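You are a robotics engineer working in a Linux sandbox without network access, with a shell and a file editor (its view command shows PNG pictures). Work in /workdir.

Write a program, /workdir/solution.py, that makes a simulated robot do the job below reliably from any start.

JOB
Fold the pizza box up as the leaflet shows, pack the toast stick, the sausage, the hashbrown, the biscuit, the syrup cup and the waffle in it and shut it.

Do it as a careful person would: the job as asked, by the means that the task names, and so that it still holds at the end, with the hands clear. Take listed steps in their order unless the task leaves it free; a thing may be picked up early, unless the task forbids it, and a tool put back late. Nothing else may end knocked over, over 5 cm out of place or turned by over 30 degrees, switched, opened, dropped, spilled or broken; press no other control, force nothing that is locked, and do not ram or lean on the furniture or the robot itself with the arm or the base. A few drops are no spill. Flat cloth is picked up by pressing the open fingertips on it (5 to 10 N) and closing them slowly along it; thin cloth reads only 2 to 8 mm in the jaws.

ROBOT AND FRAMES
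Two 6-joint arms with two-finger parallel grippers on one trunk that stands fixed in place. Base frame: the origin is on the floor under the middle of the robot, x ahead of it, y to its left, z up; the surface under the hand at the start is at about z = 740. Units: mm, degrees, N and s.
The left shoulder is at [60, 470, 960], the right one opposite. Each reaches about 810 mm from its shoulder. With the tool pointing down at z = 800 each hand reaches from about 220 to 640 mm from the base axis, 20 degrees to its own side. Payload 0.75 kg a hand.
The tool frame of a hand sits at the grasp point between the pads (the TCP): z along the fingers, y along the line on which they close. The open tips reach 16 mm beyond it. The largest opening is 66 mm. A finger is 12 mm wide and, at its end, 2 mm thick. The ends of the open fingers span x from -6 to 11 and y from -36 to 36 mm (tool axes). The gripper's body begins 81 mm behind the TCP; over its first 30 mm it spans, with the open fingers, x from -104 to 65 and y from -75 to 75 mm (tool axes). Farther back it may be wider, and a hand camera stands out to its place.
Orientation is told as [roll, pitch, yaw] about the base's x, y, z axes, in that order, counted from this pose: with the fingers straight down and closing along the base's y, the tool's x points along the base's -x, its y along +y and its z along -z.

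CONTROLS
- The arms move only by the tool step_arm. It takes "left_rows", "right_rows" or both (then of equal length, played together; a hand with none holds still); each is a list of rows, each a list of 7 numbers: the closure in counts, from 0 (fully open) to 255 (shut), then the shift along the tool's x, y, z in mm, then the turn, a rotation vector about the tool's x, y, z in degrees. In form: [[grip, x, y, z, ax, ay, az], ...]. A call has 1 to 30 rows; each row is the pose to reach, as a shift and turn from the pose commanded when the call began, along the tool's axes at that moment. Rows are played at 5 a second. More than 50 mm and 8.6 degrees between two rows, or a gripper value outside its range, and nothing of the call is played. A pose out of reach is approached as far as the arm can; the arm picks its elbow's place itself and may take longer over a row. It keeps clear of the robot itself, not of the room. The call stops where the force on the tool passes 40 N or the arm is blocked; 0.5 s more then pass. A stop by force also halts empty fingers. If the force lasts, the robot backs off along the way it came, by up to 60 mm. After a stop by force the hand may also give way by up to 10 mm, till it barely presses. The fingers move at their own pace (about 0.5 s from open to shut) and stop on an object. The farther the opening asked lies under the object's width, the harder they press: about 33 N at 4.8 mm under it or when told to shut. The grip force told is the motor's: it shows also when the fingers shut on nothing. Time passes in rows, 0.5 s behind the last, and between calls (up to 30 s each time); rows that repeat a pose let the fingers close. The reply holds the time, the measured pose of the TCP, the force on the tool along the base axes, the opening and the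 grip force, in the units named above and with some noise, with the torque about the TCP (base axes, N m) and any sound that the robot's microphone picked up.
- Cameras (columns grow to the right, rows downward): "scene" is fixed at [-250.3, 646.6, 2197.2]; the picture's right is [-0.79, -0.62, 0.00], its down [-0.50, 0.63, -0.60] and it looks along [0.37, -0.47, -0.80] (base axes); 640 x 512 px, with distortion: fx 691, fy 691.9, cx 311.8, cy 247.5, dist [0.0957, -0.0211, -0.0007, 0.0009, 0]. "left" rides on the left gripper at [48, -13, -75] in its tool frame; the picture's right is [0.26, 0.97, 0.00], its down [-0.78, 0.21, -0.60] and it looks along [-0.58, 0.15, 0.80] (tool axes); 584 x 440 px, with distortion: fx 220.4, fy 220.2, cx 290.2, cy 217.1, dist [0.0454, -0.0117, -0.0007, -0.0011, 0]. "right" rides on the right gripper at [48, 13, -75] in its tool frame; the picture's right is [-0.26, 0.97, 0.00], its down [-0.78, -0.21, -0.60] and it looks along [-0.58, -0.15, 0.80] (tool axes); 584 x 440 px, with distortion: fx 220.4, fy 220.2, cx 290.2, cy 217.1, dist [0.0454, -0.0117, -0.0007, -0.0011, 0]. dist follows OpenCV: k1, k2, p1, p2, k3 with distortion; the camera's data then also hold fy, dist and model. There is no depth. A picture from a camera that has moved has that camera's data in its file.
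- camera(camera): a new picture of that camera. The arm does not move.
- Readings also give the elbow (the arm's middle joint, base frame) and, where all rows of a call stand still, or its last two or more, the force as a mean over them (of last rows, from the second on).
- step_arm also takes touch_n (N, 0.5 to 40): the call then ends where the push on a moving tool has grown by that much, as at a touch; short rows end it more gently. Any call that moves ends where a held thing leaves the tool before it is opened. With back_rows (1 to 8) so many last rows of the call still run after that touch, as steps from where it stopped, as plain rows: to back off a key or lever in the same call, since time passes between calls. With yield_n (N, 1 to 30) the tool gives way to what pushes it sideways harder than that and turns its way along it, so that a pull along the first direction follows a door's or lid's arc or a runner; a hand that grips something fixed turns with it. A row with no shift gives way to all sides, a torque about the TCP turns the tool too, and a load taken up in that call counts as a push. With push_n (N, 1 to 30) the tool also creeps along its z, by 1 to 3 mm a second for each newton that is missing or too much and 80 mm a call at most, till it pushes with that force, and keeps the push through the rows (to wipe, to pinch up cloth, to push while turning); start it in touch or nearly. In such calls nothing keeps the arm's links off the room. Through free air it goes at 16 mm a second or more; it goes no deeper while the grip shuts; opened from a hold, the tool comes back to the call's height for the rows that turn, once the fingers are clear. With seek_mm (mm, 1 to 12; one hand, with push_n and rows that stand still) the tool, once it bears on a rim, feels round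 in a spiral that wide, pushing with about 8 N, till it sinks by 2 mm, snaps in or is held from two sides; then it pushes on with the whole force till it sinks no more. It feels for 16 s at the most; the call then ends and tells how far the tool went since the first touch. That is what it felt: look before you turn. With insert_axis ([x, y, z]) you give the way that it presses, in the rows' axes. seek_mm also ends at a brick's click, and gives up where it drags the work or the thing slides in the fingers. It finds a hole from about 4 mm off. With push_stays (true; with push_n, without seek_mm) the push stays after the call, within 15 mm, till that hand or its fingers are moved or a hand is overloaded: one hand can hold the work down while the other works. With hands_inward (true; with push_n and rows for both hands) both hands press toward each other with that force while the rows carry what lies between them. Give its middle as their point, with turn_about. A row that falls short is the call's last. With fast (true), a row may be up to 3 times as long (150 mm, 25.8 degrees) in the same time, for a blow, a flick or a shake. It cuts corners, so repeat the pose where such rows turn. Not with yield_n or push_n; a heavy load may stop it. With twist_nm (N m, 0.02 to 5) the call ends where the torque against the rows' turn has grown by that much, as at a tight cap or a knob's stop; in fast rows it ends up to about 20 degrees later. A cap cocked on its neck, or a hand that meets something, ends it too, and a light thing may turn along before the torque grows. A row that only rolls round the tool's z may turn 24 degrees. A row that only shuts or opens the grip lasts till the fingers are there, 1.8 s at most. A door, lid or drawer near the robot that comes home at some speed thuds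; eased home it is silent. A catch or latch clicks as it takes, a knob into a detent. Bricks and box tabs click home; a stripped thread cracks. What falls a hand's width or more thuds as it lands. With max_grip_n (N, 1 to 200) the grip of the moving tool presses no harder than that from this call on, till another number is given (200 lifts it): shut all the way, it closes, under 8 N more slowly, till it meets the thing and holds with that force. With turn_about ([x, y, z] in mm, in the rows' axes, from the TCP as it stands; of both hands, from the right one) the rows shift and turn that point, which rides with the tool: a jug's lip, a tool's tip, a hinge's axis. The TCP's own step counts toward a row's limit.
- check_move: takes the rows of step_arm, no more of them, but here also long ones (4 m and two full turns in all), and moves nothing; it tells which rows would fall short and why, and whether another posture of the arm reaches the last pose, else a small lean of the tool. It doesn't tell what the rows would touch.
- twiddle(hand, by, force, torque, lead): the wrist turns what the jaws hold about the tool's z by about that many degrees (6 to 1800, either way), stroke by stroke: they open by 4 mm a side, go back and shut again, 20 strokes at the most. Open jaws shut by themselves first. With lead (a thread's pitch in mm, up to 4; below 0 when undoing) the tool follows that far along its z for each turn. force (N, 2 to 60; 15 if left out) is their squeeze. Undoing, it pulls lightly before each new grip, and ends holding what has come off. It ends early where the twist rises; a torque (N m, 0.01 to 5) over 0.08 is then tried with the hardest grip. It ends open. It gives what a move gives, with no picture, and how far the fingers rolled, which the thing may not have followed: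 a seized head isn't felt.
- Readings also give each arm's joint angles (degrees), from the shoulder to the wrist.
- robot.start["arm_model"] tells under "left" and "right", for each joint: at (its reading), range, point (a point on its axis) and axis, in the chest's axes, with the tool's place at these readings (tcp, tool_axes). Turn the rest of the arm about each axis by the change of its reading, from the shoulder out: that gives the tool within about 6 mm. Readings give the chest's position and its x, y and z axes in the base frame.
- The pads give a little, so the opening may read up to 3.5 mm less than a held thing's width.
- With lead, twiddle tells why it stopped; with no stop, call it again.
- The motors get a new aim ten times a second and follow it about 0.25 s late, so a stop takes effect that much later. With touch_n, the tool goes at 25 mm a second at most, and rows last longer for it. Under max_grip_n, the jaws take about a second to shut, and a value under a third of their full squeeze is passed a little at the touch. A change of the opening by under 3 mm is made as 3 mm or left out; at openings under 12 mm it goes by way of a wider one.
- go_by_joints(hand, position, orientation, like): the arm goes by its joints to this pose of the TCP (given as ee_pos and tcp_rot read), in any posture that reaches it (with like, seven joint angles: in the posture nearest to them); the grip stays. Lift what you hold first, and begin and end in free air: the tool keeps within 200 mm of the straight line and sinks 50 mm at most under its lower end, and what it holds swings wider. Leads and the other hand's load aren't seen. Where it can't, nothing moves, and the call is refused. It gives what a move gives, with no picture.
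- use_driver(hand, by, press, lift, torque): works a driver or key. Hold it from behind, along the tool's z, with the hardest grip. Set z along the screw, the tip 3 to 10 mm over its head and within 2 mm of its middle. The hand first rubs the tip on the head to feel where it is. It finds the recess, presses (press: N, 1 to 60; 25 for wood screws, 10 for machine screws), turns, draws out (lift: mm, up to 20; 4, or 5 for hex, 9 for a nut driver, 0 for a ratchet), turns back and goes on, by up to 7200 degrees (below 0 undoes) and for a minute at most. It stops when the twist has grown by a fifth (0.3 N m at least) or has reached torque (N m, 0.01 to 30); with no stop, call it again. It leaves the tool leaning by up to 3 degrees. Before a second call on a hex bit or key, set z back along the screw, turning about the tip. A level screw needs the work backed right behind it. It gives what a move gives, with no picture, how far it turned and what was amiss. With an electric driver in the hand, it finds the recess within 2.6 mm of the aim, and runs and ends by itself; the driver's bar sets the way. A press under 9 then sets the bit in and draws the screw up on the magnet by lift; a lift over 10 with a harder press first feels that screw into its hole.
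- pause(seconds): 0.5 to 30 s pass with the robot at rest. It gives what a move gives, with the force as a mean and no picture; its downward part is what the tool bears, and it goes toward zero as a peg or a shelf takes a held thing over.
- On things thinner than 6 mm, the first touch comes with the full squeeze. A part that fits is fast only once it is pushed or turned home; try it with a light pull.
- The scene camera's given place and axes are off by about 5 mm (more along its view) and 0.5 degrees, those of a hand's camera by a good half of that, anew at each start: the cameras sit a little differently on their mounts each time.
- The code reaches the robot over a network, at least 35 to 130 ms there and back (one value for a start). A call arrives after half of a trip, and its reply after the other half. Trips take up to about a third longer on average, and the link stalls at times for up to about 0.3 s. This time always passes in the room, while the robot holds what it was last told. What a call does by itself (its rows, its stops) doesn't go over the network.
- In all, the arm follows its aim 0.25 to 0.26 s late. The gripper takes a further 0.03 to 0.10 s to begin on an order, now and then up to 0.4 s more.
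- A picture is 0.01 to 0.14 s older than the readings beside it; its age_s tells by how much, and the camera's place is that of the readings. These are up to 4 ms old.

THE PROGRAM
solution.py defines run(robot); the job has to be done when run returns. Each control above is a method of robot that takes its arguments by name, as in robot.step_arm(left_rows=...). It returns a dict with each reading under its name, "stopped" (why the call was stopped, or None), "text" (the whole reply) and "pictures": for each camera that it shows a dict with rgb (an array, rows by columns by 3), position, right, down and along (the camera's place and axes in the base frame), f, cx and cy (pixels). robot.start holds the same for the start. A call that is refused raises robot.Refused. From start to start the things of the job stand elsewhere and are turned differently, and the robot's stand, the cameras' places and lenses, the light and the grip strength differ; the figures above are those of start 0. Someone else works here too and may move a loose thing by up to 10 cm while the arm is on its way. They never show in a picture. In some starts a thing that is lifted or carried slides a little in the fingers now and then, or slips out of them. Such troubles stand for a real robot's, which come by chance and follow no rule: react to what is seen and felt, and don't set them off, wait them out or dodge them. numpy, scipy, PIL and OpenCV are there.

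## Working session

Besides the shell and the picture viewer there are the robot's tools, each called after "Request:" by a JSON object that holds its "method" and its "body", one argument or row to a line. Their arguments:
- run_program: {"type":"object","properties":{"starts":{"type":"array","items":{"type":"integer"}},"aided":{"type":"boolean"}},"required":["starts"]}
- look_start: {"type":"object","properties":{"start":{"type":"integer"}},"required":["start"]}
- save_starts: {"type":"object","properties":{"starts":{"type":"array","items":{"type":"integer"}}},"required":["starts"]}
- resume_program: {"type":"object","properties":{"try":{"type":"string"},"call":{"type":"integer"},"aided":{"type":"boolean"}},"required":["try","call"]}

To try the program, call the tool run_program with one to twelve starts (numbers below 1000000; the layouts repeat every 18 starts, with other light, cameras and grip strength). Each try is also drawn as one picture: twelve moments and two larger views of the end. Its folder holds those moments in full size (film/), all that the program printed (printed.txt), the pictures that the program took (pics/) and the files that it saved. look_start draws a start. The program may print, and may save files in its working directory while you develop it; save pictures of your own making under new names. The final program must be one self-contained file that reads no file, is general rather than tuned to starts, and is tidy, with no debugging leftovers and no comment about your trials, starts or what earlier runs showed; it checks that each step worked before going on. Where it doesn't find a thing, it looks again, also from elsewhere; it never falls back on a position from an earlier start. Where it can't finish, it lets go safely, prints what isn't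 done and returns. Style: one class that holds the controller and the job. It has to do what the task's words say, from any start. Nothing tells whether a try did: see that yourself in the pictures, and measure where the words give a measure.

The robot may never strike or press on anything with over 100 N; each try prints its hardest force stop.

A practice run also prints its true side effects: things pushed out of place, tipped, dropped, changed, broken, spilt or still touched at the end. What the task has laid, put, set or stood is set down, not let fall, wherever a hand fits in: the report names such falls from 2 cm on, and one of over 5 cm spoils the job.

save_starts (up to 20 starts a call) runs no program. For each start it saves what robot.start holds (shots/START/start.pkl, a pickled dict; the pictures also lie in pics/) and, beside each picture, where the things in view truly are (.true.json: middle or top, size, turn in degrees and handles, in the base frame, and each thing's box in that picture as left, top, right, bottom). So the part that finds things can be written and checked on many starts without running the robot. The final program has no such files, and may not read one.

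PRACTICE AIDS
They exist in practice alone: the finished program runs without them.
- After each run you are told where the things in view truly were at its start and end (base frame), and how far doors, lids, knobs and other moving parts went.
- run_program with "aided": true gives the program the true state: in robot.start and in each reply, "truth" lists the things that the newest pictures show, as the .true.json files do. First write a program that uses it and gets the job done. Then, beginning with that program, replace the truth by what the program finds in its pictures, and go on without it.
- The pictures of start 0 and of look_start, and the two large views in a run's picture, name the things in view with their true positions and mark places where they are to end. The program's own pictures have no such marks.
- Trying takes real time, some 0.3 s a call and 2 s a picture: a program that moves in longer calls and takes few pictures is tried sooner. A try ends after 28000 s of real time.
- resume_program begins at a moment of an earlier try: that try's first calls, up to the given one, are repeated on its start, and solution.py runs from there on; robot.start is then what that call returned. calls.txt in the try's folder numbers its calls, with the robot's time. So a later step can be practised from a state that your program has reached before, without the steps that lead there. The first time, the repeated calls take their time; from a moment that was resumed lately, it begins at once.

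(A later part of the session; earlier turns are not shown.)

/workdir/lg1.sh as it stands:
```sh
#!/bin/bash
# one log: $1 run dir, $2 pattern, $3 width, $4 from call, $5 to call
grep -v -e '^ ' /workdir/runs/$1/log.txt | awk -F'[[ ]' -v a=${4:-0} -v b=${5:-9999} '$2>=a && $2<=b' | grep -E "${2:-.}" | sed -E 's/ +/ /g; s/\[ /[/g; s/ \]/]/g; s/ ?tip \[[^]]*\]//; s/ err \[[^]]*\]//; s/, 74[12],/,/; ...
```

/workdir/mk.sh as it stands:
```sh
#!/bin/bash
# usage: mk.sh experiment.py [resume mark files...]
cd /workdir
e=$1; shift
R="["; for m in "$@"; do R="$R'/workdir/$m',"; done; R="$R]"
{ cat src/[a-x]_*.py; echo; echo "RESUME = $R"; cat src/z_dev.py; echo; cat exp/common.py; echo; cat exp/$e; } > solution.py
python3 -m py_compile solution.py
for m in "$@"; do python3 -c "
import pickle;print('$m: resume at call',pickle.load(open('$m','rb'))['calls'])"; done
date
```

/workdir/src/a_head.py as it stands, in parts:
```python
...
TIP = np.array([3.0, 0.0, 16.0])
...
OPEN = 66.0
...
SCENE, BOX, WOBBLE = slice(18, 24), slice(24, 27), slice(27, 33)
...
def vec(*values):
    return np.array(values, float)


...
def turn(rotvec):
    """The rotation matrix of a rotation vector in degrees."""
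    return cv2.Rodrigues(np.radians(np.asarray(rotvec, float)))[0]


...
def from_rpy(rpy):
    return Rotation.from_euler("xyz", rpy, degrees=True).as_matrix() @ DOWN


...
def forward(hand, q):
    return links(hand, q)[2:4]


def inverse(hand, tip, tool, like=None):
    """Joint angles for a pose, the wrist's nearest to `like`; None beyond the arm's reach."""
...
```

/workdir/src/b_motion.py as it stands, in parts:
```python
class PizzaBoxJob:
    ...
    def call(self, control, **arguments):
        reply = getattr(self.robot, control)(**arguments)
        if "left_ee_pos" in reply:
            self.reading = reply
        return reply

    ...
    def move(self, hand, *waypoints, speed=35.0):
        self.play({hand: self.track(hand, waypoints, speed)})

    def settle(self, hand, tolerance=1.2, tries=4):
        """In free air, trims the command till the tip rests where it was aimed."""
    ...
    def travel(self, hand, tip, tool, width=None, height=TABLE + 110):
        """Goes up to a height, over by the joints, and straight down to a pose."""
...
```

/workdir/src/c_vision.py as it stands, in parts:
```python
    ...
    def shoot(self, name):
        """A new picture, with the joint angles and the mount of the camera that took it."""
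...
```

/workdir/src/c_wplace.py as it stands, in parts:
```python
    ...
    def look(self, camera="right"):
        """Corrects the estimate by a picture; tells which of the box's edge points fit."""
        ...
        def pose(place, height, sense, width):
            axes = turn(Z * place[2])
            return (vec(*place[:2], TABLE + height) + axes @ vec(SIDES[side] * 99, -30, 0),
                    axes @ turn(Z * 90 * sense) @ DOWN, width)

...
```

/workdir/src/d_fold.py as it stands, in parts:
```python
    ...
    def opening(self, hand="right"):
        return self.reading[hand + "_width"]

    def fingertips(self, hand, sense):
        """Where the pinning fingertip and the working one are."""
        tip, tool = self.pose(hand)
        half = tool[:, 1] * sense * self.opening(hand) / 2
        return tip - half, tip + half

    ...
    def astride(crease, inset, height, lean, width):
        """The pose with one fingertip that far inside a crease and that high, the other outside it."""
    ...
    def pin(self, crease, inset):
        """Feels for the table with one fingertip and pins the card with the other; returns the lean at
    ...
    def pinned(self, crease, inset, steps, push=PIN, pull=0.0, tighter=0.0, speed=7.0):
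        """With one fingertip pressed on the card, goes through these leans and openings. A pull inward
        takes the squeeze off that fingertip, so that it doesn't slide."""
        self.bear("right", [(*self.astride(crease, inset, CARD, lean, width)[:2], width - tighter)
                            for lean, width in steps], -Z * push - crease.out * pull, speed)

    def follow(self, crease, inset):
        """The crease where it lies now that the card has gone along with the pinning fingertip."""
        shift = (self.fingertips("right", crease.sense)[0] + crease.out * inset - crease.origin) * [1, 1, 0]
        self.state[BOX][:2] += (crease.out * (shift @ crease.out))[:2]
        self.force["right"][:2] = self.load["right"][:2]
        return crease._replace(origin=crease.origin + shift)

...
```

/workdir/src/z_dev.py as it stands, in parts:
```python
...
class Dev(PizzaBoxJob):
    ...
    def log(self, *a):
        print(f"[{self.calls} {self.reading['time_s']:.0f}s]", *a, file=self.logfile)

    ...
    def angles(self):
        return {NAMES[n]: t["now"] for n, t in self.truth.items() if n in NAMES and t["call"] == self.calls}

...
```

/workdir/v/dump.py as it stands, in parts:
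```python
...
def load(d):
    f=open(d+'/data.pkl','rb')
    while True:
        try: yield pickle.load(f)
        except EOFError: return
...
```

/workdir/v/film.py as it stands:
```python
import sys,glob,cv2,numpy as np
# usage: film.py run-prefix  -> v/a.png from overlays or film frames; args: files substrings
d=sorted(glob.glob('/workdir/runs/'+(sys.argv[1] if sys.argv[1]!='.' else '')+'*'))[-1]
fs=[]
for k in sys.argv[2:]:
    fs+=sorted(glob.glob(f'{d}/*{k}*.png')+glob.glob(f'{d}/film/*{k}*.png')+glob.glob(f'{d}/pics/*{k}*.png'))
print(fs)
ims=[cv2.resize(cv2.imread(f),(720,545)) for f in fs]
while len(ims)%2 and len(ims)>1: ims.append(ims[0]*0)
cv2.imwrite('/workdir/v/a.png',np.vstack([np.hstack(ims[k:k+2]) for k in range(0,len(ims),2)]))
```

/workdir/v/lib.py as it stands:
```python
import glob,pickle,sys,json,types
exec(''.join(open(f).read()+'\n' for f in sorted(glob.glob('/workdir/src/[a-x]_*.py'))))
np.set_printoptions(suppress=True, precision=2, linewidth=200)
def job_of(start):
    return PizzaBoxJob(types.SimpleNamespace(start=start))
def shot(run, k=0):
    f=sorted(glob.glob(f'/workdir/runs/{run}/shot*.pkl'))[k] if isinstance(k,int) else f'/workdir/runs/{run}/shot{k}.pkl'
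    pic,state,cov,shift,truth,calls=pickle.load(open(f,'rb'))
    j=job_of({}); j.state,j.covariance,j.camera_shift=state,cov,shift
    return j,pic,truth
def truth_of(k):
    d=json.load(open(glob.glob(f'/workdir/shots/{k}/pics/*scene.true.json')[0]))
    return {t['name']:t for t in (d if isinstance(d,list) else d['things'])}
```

```bash
cd /workdir && cat > exp/e14.py <<'E'
def experiment(j):
    name, length = "far", 53.2
    crease = j.crease(name, 0)
    j.travel("right", *j.astride(crease, 18, 58, 0, OPEN))
    j.look()
    crease = j.crease(name, 0)._replace(tilt=0)
    def note(label):
        if not j.angles(): j.shoot("right")
        a = j.angles().get(name, np.nan)
        p, w = j.fingertips("right", crease.sense)
        r = j.pose("right")[1]
        j.log(label, "a %.1f edge_z %.2f work_z %.2f pin_z %.2f" % (a, 53.2 * np.sin(np.radians(a)), w[2] - z0, p[2] - z0), "inset %.1f" % j.inset(crease), "side %.1f" % ((p - crease.origin) @ np.cross(Z, crease.out)),
              "tilt %.1f" % np.degrees(r[2, 0]), "w", j.opening(), "gf", j.reading["right_gripper_force"], "F", vec(*j.reading["right_contact_force"]) @ turn(Z * j.state[BOX][2]))
    for G, dl, push in ((9, 0, 15), (9, -0.8, 15), (5, 0, 15), (14, 0, 22), (7, -0.4, 22)):
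        inset = 9
        j.squeeze = 200.0
        j.move("right", j.astride(crease, inset, 12, -5, OPEN), speed=15)
        j.settle("right")
        level = j.pin(crease, inset) + dl
        z0 = j.fingertips("right", crease.sense)[0][2] - 3
        inset = j.inset(crease)
        j.squeeze = float(G)
        j.log("VARIANT", G, dl, push, "level %.1f" % level)
        j.pinned(crease, inset, [(level, 66)], push)
        note("level")
        j.pinned(crease, inset, [(level, length + inset)] * 2, push, pull=2, tighter=10, speed=60)
        note("pinch")
        held = j.opening()
        for leans in ((level + 0.6, level + 1.6, level + 3), (3, 5), (7, 8.5)):
            j.pinned(crease, inset, [(l, held) for l in leans], push, pull=2, tighter=10, speed=60)
            note("lean %.1f" % leans[-1])
        j.call("pause", seconds=3)
        note("wait")
        j.pinned(crease, inset, [(5, OPEN), (0, OPEN)], 12)
        crease = j.follow(crease, inset)
E
./mk.sh e14.py runs/044_start2/mark_near.pkl; python3 v/film.py 044_start2 ov_0145 ov_0141 ov_0132; cp v/a.png v/b.png; python3 v/film.py 044_start12 ov_0138 ov_0147 ov_0141 ov_0167; python3 -c "
import cv2,numpy as np
a,b=cv2.imread('/workdir/v/a.png'),cv2.imread('/workdir/v/b.png'); cv2.imwrite('/workdir/v/a.png',np.vstack([b[:545],a]))"
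```

```text
runs/044_start2/mark_near.pkl: resume at call 91
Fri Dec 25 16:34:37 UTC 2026
['/workdir/runs/044_start2/ov_0145_look.png', '/workdir/runs/044_start2/ov_0132_look.png']
['/workdir/runs/044_start12/ov_0138_look.png', '/workdir/runs/044_start12/ov_0147_look.png', '/workdir/runs/044_start12/ov_0141_look.png', '/workdir/runs/044_start12/ov_0167_look.png']
```

View /workdir/v/a.png

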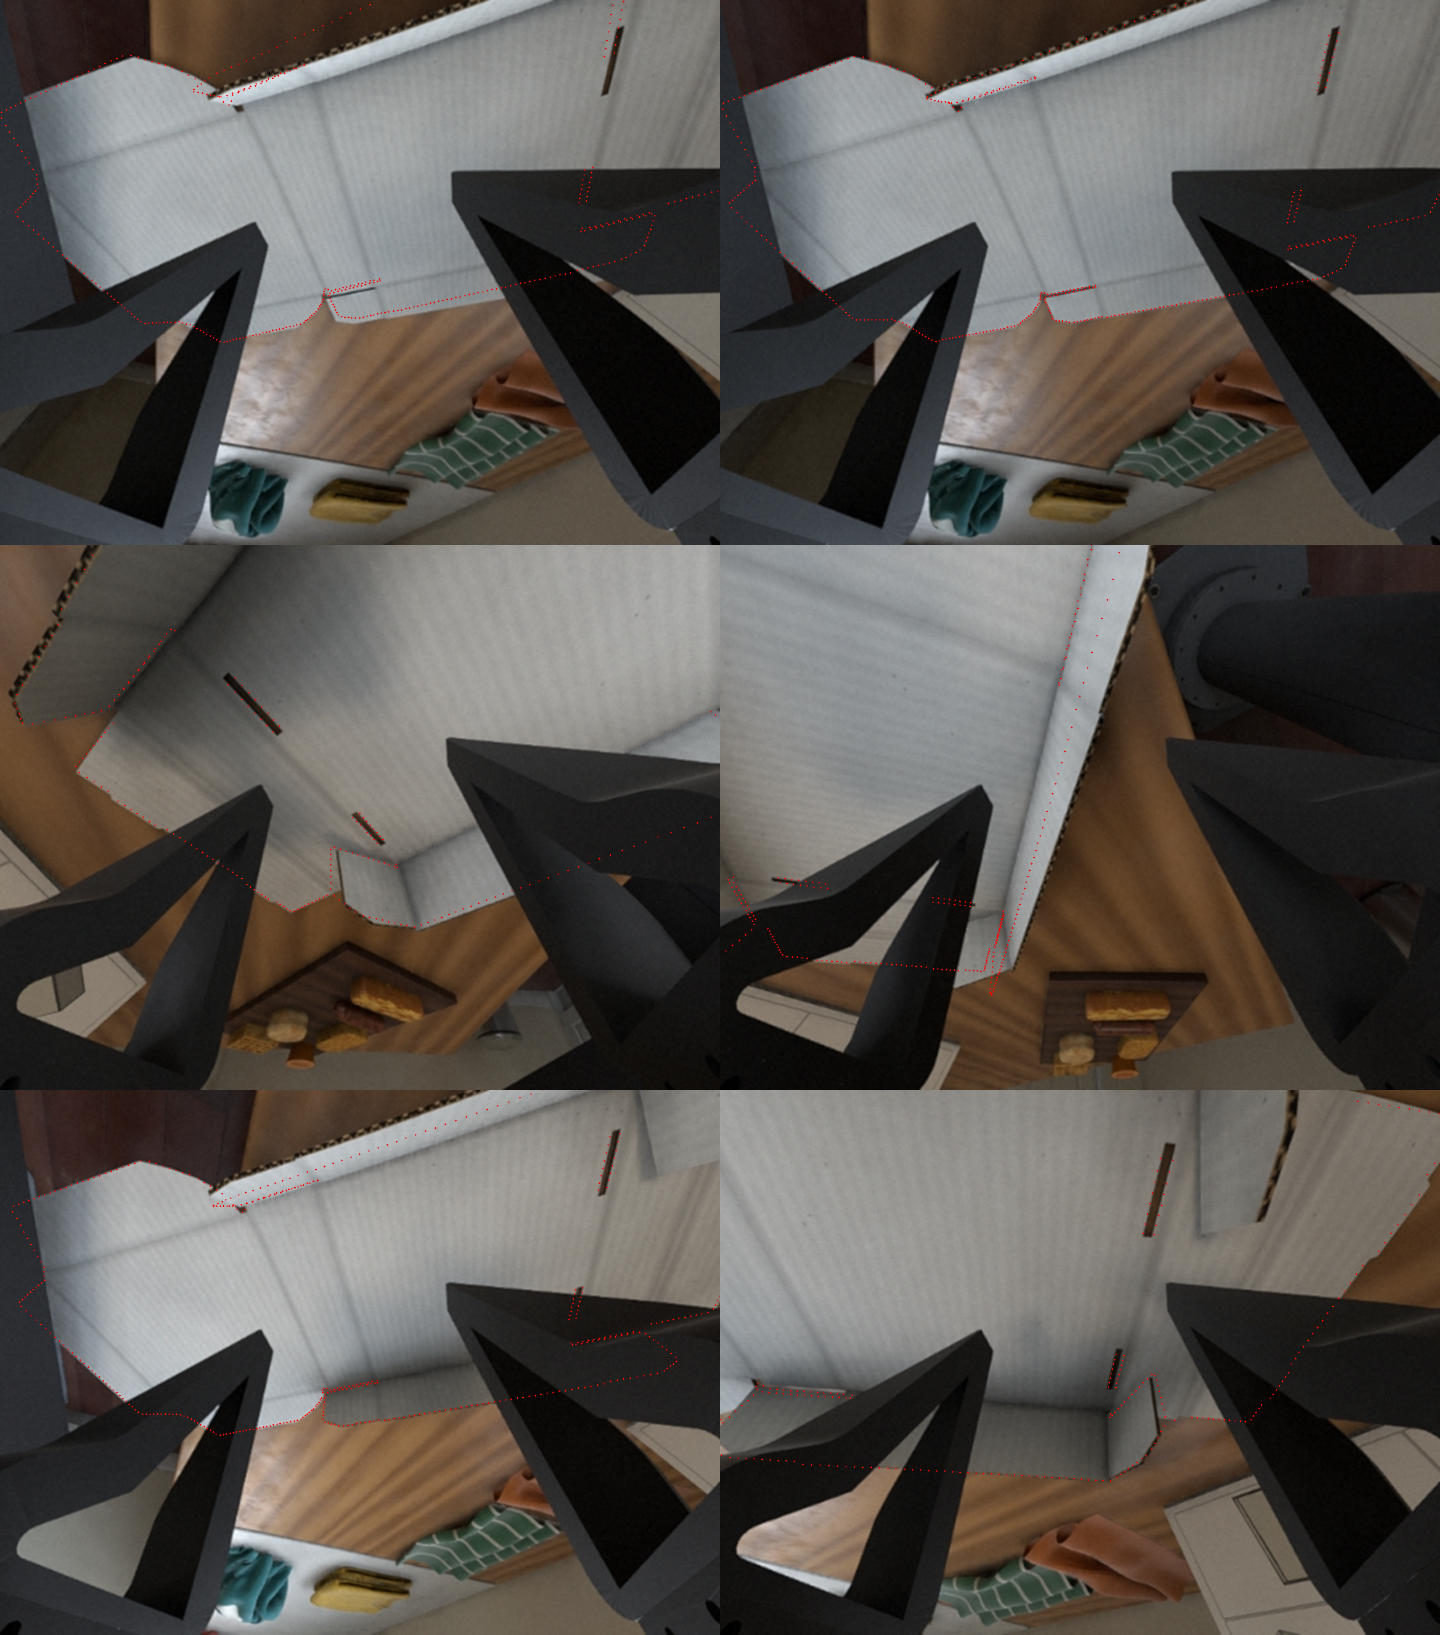

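Request:
{"method": "resume_program", "body": {
  "try": "runs/044_start2",
  "call": 91,
  "aided": true
}}

```text
start 2: the program ran to its end; ended at 302 s after 58 calls; force stops 2, the hardest at 40 N; side effects: go box is still touched; go box left side is still touched; picture: runs/045_start2/film.png
truly, at the start (base frame, mm): pizza box middle [432.0, -237.0, 741.0], turned 166.0 degrees; toast stick middle [558.0, 60.0, 762.0], turned 71.0 degrees; pizza box inside top [432.0, -238.0, 743.0], turned 166.0 degrees; sausage middle [499.0, 72.0, 762.0], turned 66.0 degrees; hashbrown middle [412.0, 68.0, 760.0], turned 157.0 degrees; biscuit middle [444.0, 152.0, 764.0], turned 69.0 degrees; syrup cup middle [323.0, 102.0, 763.0], turned 69.0 degrees; waffle middle [362.0, 183.0, 760.0], turned 72.0 degrees; pizza box right front ear middle [343.0, -83.0, 741.0], turned to -0.0 degrees (shut 90.0, open 0.0); pizza box right side middle [313.0, -207.0, 741.0], turned to 0.0 degrees (shut 90.0, open 0.0); pizza box front wall middle [463.0, -112.0, 741.0], turned to -0.0 degrees (shut 90.0, open 0.0); pizza box wall top middle [470.0, -83.0, 741.0], turned to -0.0 degrees (shut 90.0, open 0.0); pizza box inner wall middle [477.0, -54.0, 741.0], turned to 0.0 degrees (shut 90.0, open 0.0); serving board middle [451.0, 101.0, 746.0], turned 69.0 degrees; pizza box right back ear middle [282.0, -331.0, 741.0], turned to 0.0 degrees (shut 90.0, open 0.0); pizza box left front ear middle [582.0, -142.0, 741.0], turned to -0.0 degrees (shut 90.0, open 0.0)
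truly, at the end (base frame, mm): pizza box middle [468.0, -266.0, 741.0], turned 128.0 degrees; toast stick middle [558.0, 60.0, 762.0], turned 71.0 degrees; pizza box inside top [467.0, -268.0, 743.0], turned 128.0 degrees; sausage middle [499.0, 72.0, 762.0], turned 66.0 degrees; hashbrown middle [412.0, 68.0, 760.0], turned 157.0 degrees; biscuit middle [444.0, 152.0, 764.0], turned 69.0 degrees; syrup cup middle [323.0, 102.0, 763.0], turned 69.0 degrees; waffle middle [362.0, 183.0, 760.0], turned 72.0 degrees; pizza box left side middle [543.0, -364.0, 741.0], turned to 0.1 degrees (shut 90.0, open 0.0); pizza box left front ear middle [644.0, -286.0, 742.0], turned to 0.3 degrees (shut 90.0, open 0.0); pizza box left back ear middle [442.0, -442.0, 742.0], turned to 0.8 degrees (shut 90.0, open 0.0); pizza box front wall middle [570.0, -188.0, 742.0], turned to 0.2 degrees (shut 90.0, open 0.0); pizza box back wall middle [367.0, -345.0, 742.0], turned to 0.1 degrees (shut 90.0, open 0.0); pizza box wall top middle [593.0, -170.0, 742.0], turned to -0.0 degrees (shut 90.0, open 0.0); pizza box inner wall middle [616.0, -152.0, 742.0], turned to -0.0 degrees (shut 90.0, open 0.0); pizza box right side middle [406.0, -187.0, 768.0], turned to 80.3 degrees (shut 90.0, open 0.0)
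truly, parts that move: pizza box right front ear turns from 90 (shut) to 0 (open) degrees: -0 at the start, -2.8 to -0 on the way, -1 at the end; pizza box right side turns from 90 (shut) to 0 (open) degrees: 0 at the start, 0 to 135.9 on the way, 80.3 at the end; pizza box front wall turns from 90 (shut) to 0 (open) degrees: -0 at the start, -0 to 0.2 on the way, 0.2 at the end; pizza box wall top turns from 90 (shut) to 0 (open) degrees: -0 at the start, -0 to -0 on the way, -0 at the end; pizza box inner wall turns from 90 (shut) to 0 (open) degrees: 0 at the start, 0 to 0 on the way, -0 at the end; pizza box right back ear turns from 90 (shut) to 0 (open) degrees: 0 at the start, -2.8 to 0 on the way, -1 at the end; pizza box left front ear turns from 90 (shut) to 0 (open) degrees: -0 at the start, -0 to 0.4 on the way, 0.3 at the end; pizza box lid flap turns from 90 (shut) to 0 (open) degrees: 0 at the start, 0 to 0 on the way, 0 at the end
```

```bash
cd /workdir; ./lg1.sh 045_start2 . 150 92
```

```text
93 look right 101/177 [473.5 -269.7 -51.2] [477. -274. -51.] {near: (81,81)}
99 table 0.21 card 2.56 w 65.9 gf 0.0 F [0.6 1.9 15.5] (477,-274,-51) near=81
99 VARIANT 9 0 15 level -2.2
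100 level a 0.1 edge_z 0.09 work_z 0.37 pin_z 3.09 inset 9.6 side -0.7 tilt 0.2 w 65.9 gf 0.1 F [-0.3 -1.6 15.8]
101 pinch a 0.2 edge_z 0.19 work_z 0.56 pin_z 3.08 inset 9.2 side -0.7 tilt 0.0 w 64.0 gf 9.1 F [5. 3. 14.1]
102 lean 0.8 a 3.7 edge_z 3.43 work_z 3.90 pin_z 3.20 inset 9.2 side -0.8 tilt -0.2 w 63.6 gf 8.8 F [2.1 0.5 14.1]
103 lean 5.0 a 8.8 edge_z 8.14 work_z 8.38 pin_z 3.19 inset 9.3 side -1.0 tilt -0.0 w 63.6 gf 8.2 F [1.7 0.4 13.1]
104 lean 8.5 a 12.9 edge_z 11.88 work_z 12.28 pin_z 3.31 inset 9.2 side -1.1 tilt 0.0 w 63.3 gf 7.2 F [2.8 0. 16.]
105 wait a 12.9 edge_z 11.88 work_z 12.27 pin_z 3.31 inset 9.3 side -1.0 tilt 0.0 w 63.3 gf 7.1 F [1.6 -1. 16.3]
109 table 0.18 card 2.68 w 65.9 gf 0.1 F [-1.5 -2.7 12.3] (477,-275,-52) near=81
109 VARIANT 9 -0.8 15 level -3.1
110 level a 0.0 edge_z 0.00 work_z 0.07 pin_z 3.47 inset 9.7 side -0.7 tilt 0.3 w 65.9 gf 0.1 F [-1.1 -2.2 16.5]
111 pinch a 0.1 edge_z 0.09 work_z 0.38 pin_z 3.13 inset 1.4 side -1.4 tilt -0.1 w 55.5 gf 6.3 F [5.8 3.8 11.9]
112 lean -0.1 a 2.9 edge_z 2.69 work_z 2.86 pin_z 2.92 inset 3.8 side -2.4 tilt -0.2 w 54.8 gf 8.1 F [4.3 0.7 14.5]
113 lean 5.0 a 8.3 edge_z 7.68 work_z 7.84 pin_z 3.12 inset 4.0 side -2.4 tilt -0.1 w 54.4 gf 8.0 F [2.3 -1.1 14.8]
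114 lean 8.5 a 11.6 edge_z 10.70 work_z 11.17 pin_z 3.43 inset 4.8 side -2.8 tilt 0.0 w 54.0 gf 7.3 F [3.6 -0.7 13.1]
115 wait a 11.6 edge_z 10.70 work_z 11.17 pin_z 3.43 inset 4.8 side -2.8 tilt 0.0 w 54.0 gf 7.1 F [3.3 0.6 12.7]
121 table 0.08 card 2.61 w 65.9 gf 0.1 F [-1.2 -3.3 13.6] (472,-269,-52) near=81
121 VARIANT 5 0 15 level -2.2
122 level a 0.1 edge_z 0.09 work_z 0.25 pin_z 2.95 inset 9.6 side -0.3 tilt 0.0 w 65.9 gf 0.0 F [-0.3 -1. 15.9]
123 pinch a 0.1 edge_z 0.09 work_z 0.64 pin_z 2.96 inset 8.6 side 0.1 tilt -0.1 w 54.4 gf 7.6 F [1.4 -1.4 16.8]
124 lean 0.8 a 3.7 edge_z 3.43 work_z 3.85 pin_z 3.19 inset 7.1 side 0.2 tilt -0.1 w 51.8 gf 5.2 F [2.5 0.3 12.5]
125 lean 5.0 a 7.8 edge_z 7.22 work_z 7.86 pin_z 3.44 inset 7.6 side -0.0 tilt -0.2 w 51.8 gf 5.6 F [1.2 -0.3 12.8]
126 lean 8.5 a 10.6 edge_z 9.79 work_z 10.70 pin_z 3.23 inset 7.6 side -0.2 tilt -0.3 w 51.4 gf 4.9 F [2.2 -0.1 15.3]
127 wait a 10.5 edge_z 9.69 work_z 10.70 pin_z 3.23 inset 7.6 side -0.1 tilt -0.3 w 51.4 gf 5.1 F [2.8 -1.6 15.4]
132 table 0.05 card 2.77 w 65.5 gf 0.3 F [-0.8 -1.4 11.3] (470,-267,-52) near=80
132 VARIANT 14 0 22 level -2.4
133 level a 0.1 edge_z 0.09 work_z -0.06 pin_z 2.62 inset 8.5 side -0.4 tilt 0.5 w 65.1 gf 0.1 F [-1.1 -1.5 23.2]
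134 pinch a 0.1 edge_z 0.09 work_z 0.10 pin_z 2.49 inset 6.0 side -0.5 tilt 0.2 w 51.8 gf 0.1 F [2.1 -1.6 21.7]
135 lean 0.6 a 3.2 edge_z 2.97 work_z 3.10 pin_z 2.72 inset 5.8 side -0.6 tilt -0.2 w 50.7 gf 12.4 F [2.4 1. 17.5]
136 lean 5.0 a 7.6 edge_z 7.04 work_z 7.29 pin_z 2.97 inset 6.2 side -0.6 tilt -0.2 w 50.7 gf 12.2 F [4. 0.9 19.9]
137 lean 8.5 a 10.8 edge_z 9.97 work_z 10.16 pin_z 2.94 inset 5.9 side -0.9 tilt -0.2 w 50.3 gf 12.1 F [5.6 2.5 22.2]
138 wait a 10.8 edge_z 9.97 work_z 10.16 pin_z 2.94 inset 6.1 side -1.0 tilt -0.1 w 50.3 gf 12.0 F [4.1 1.8 22.7]
142 table 0.05 card 2.55 w 65.5 gf 0.0 F [-0.4 -2. 12.3] (468,-266,-53) near=80 FBE=1
142 VARIANT 7 -0.4 22 level -2.6
143 level a 0.1 edge_z 0.09 work_z 0.30 pin_z 3.10 inset 8.9 side -0.7 tilt 0.2 w 65.5 gf 0.1 F [-2. -2.5 20.7]
144 pinch a 0.0 edge_z 0.00 work_z 0.39 pin_z 3.02 inset 5.9 side -0.9 tilt 0.1 w 59.2 gf 5.3 F [3. -0.5 21.]
145 lean 0.4 a 0.1 edge_z 0.09 work_z 3.11 pin_z 3.00 inset 5.9 side -0.6 tilt 0.3 w 50.7 gf 0.2 F [1.3 -1.6 21.]
146 lean 5.0 a 0.1 edge_z 0.09 work_z 6.89 pin_z 3.05 inset 5.5 side -0.6 tilt 0.1 w 50.3 gf 0.1 F [2.9 1.7 24.3]
147 lean 8.5 a 0.1 edge_z 0.09 work_z 10.25 pin_z 3.29 inset 6.0 side -0.8 tilt -0.1 w 50.3 gf 0.0 F [1.4 -0.1 18.3]
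148 wait a 0.1 edge_z 0.09 work_z 10.15 pin_z 3.19 inset 6.0 side -0.8 tilt -0.1 w 50.3 gf 0.0 F [2.2 -0.4 19.6]
149 MARK end call 149
```

```bash
cd /workdir && python3 - <<'E'
exec(open('/workdir/v/lib.py').read())
f=open('runs/044_start2/data.pkl','rb'); D=[]
while True:
    try: D.append(pickle.load(f))
    except EOFError: break
import subprocess
print(subprocess.getoutput("grep -E '^\[(51|52|53|54|67|70) ' runs/044_start2/log.txt | cut -c1-330"))
for r,a,cmd,aim,force,trend,st in D:
    t=r['time_s']
    if 96<t<128 or 152<t<168:
        tool=from_rpy(r['right_tcp_rot']); tip=vec(*r['right_ee_pos'])+tool@TIP
        q=inverse('right',tip,tool,like=aim['right']); p,R=forward('right',q+st[6:12]); w=r['right_width']
        print(round(t,1),len(a['right_rows']),'tips',p-R[:,1]*w/2,p+R[:,1]*w/2,'w',w,'cmdw %.0f'%(66*(1-a['right_rows'][-1][0]/255)),'F',r['right_contact_force'],'ask',force['right'])
E
```

```text
[51 93s] pin again 39.1 39.2 tip [-90.3  -1.9   2.5] err [ 0.1 -0.3  0.1] w 65.9 gf 0.2 F [-1.4 -1.1 16.7] box (434, -237, 741, -14, 0) near=68
[52 96s] swept 156 tip [-72.6  -1.3   9.4] err [-6.8  0.7  0.5] w 17.0 gf 5.7 F [-3.7 -1.  15.8] box (433, -237, 741, -14, 0) NFE=-2 near=135 NBE=-2
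[54 114s] NOTE ['stopped in row 10 (right hand): the force on the tool passed its limit at 40 N (the readings are from after the stop); the commanded pose is now the measured one']
[67 144s] look right 55/181 [ 463.6 -254.3  -49.4] [ 468. -258.  -50.] {'near': (60, 81, 0)}
[70 150s] NOTE ['stopped in row 3 (right hand): the force on the tool passed its limit at 40 N (the readings are from after the stop); the commanded pose is now the measured one']
96.1 13 tips [ 360.52 -217.25  744.77] [ 346.69 -213.98  754.11] w 17.0 cmdw 18 F [-3.8, -0.1, 15.8] ask [  0.     0.   -18.64]
114.3 12 tips [ 364.15 -218.48  745.18] [ 302.52 -203.26  762.88] w 65.9 cmdw 66 F [-2.3, -0.9, 1.2] ask [ -1.15   0.   -14.  ]
116.4 3 tips [ 362.27 -219.14  745.29] [ 300.64 -204.17  763.21] w 65.9 cmdw 66 F [0.5, 0.6, -0.9] ask [0. 0. 0.]
118.5 7 tips [ 385.71 -223.39  826.57] [ 324.02 -208.49  844.32] w 65.9 cmdw 66 F [1.7, 2.0, -0.8] ask [0. 0. 0.]
122.6 17 tips [ 338.82 -326.04  888.59] [ 354.62 -262.06  888.27] w 65.9 cmdw 66 F [2.1, 1.5, -0.4] ask [0. 0. 0.]
152.2 3 tips [ 378.86 -249.9   743.57] [ 337.56 -201.55  742.03] w 63.6 cmdw 66 F [1.4, 0.2, -0.5] ask [0. 0. 0.]
154.5 7 tips [ 378.16 -247.75  834.95] [ 336.75 -199.49  833.64] w 63.6 cmdw 66 F [-0.7, 0.8, 0.0] ask [0. 0. 0.]
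158.6 17 tips [ 337.83 -282.06  886.72] [ 386.3  -240.89  886.09] w 63.6 cmdw 66 F [-0.7, -0.1, -1.2] ask [0. 0. 0.]
163.9 17 tips [ 411.15 -195.54  797.25] [ 369.74 -147.27  797.26] w 63.6 cmdw 66 F [0.3, 1.5, 0.0] ask [0. 0. 0.]
167.3 12 tips [ 426.4  -209.72  749.9 ] [ 385.18 -161.3   748.69] w 63.6 cmdw 66 F [-1.0, -1.2, 0.8] ask [0. 0. 0.]<stdin>:7: SyntaxWarning: invalid escape sequence '\['
```

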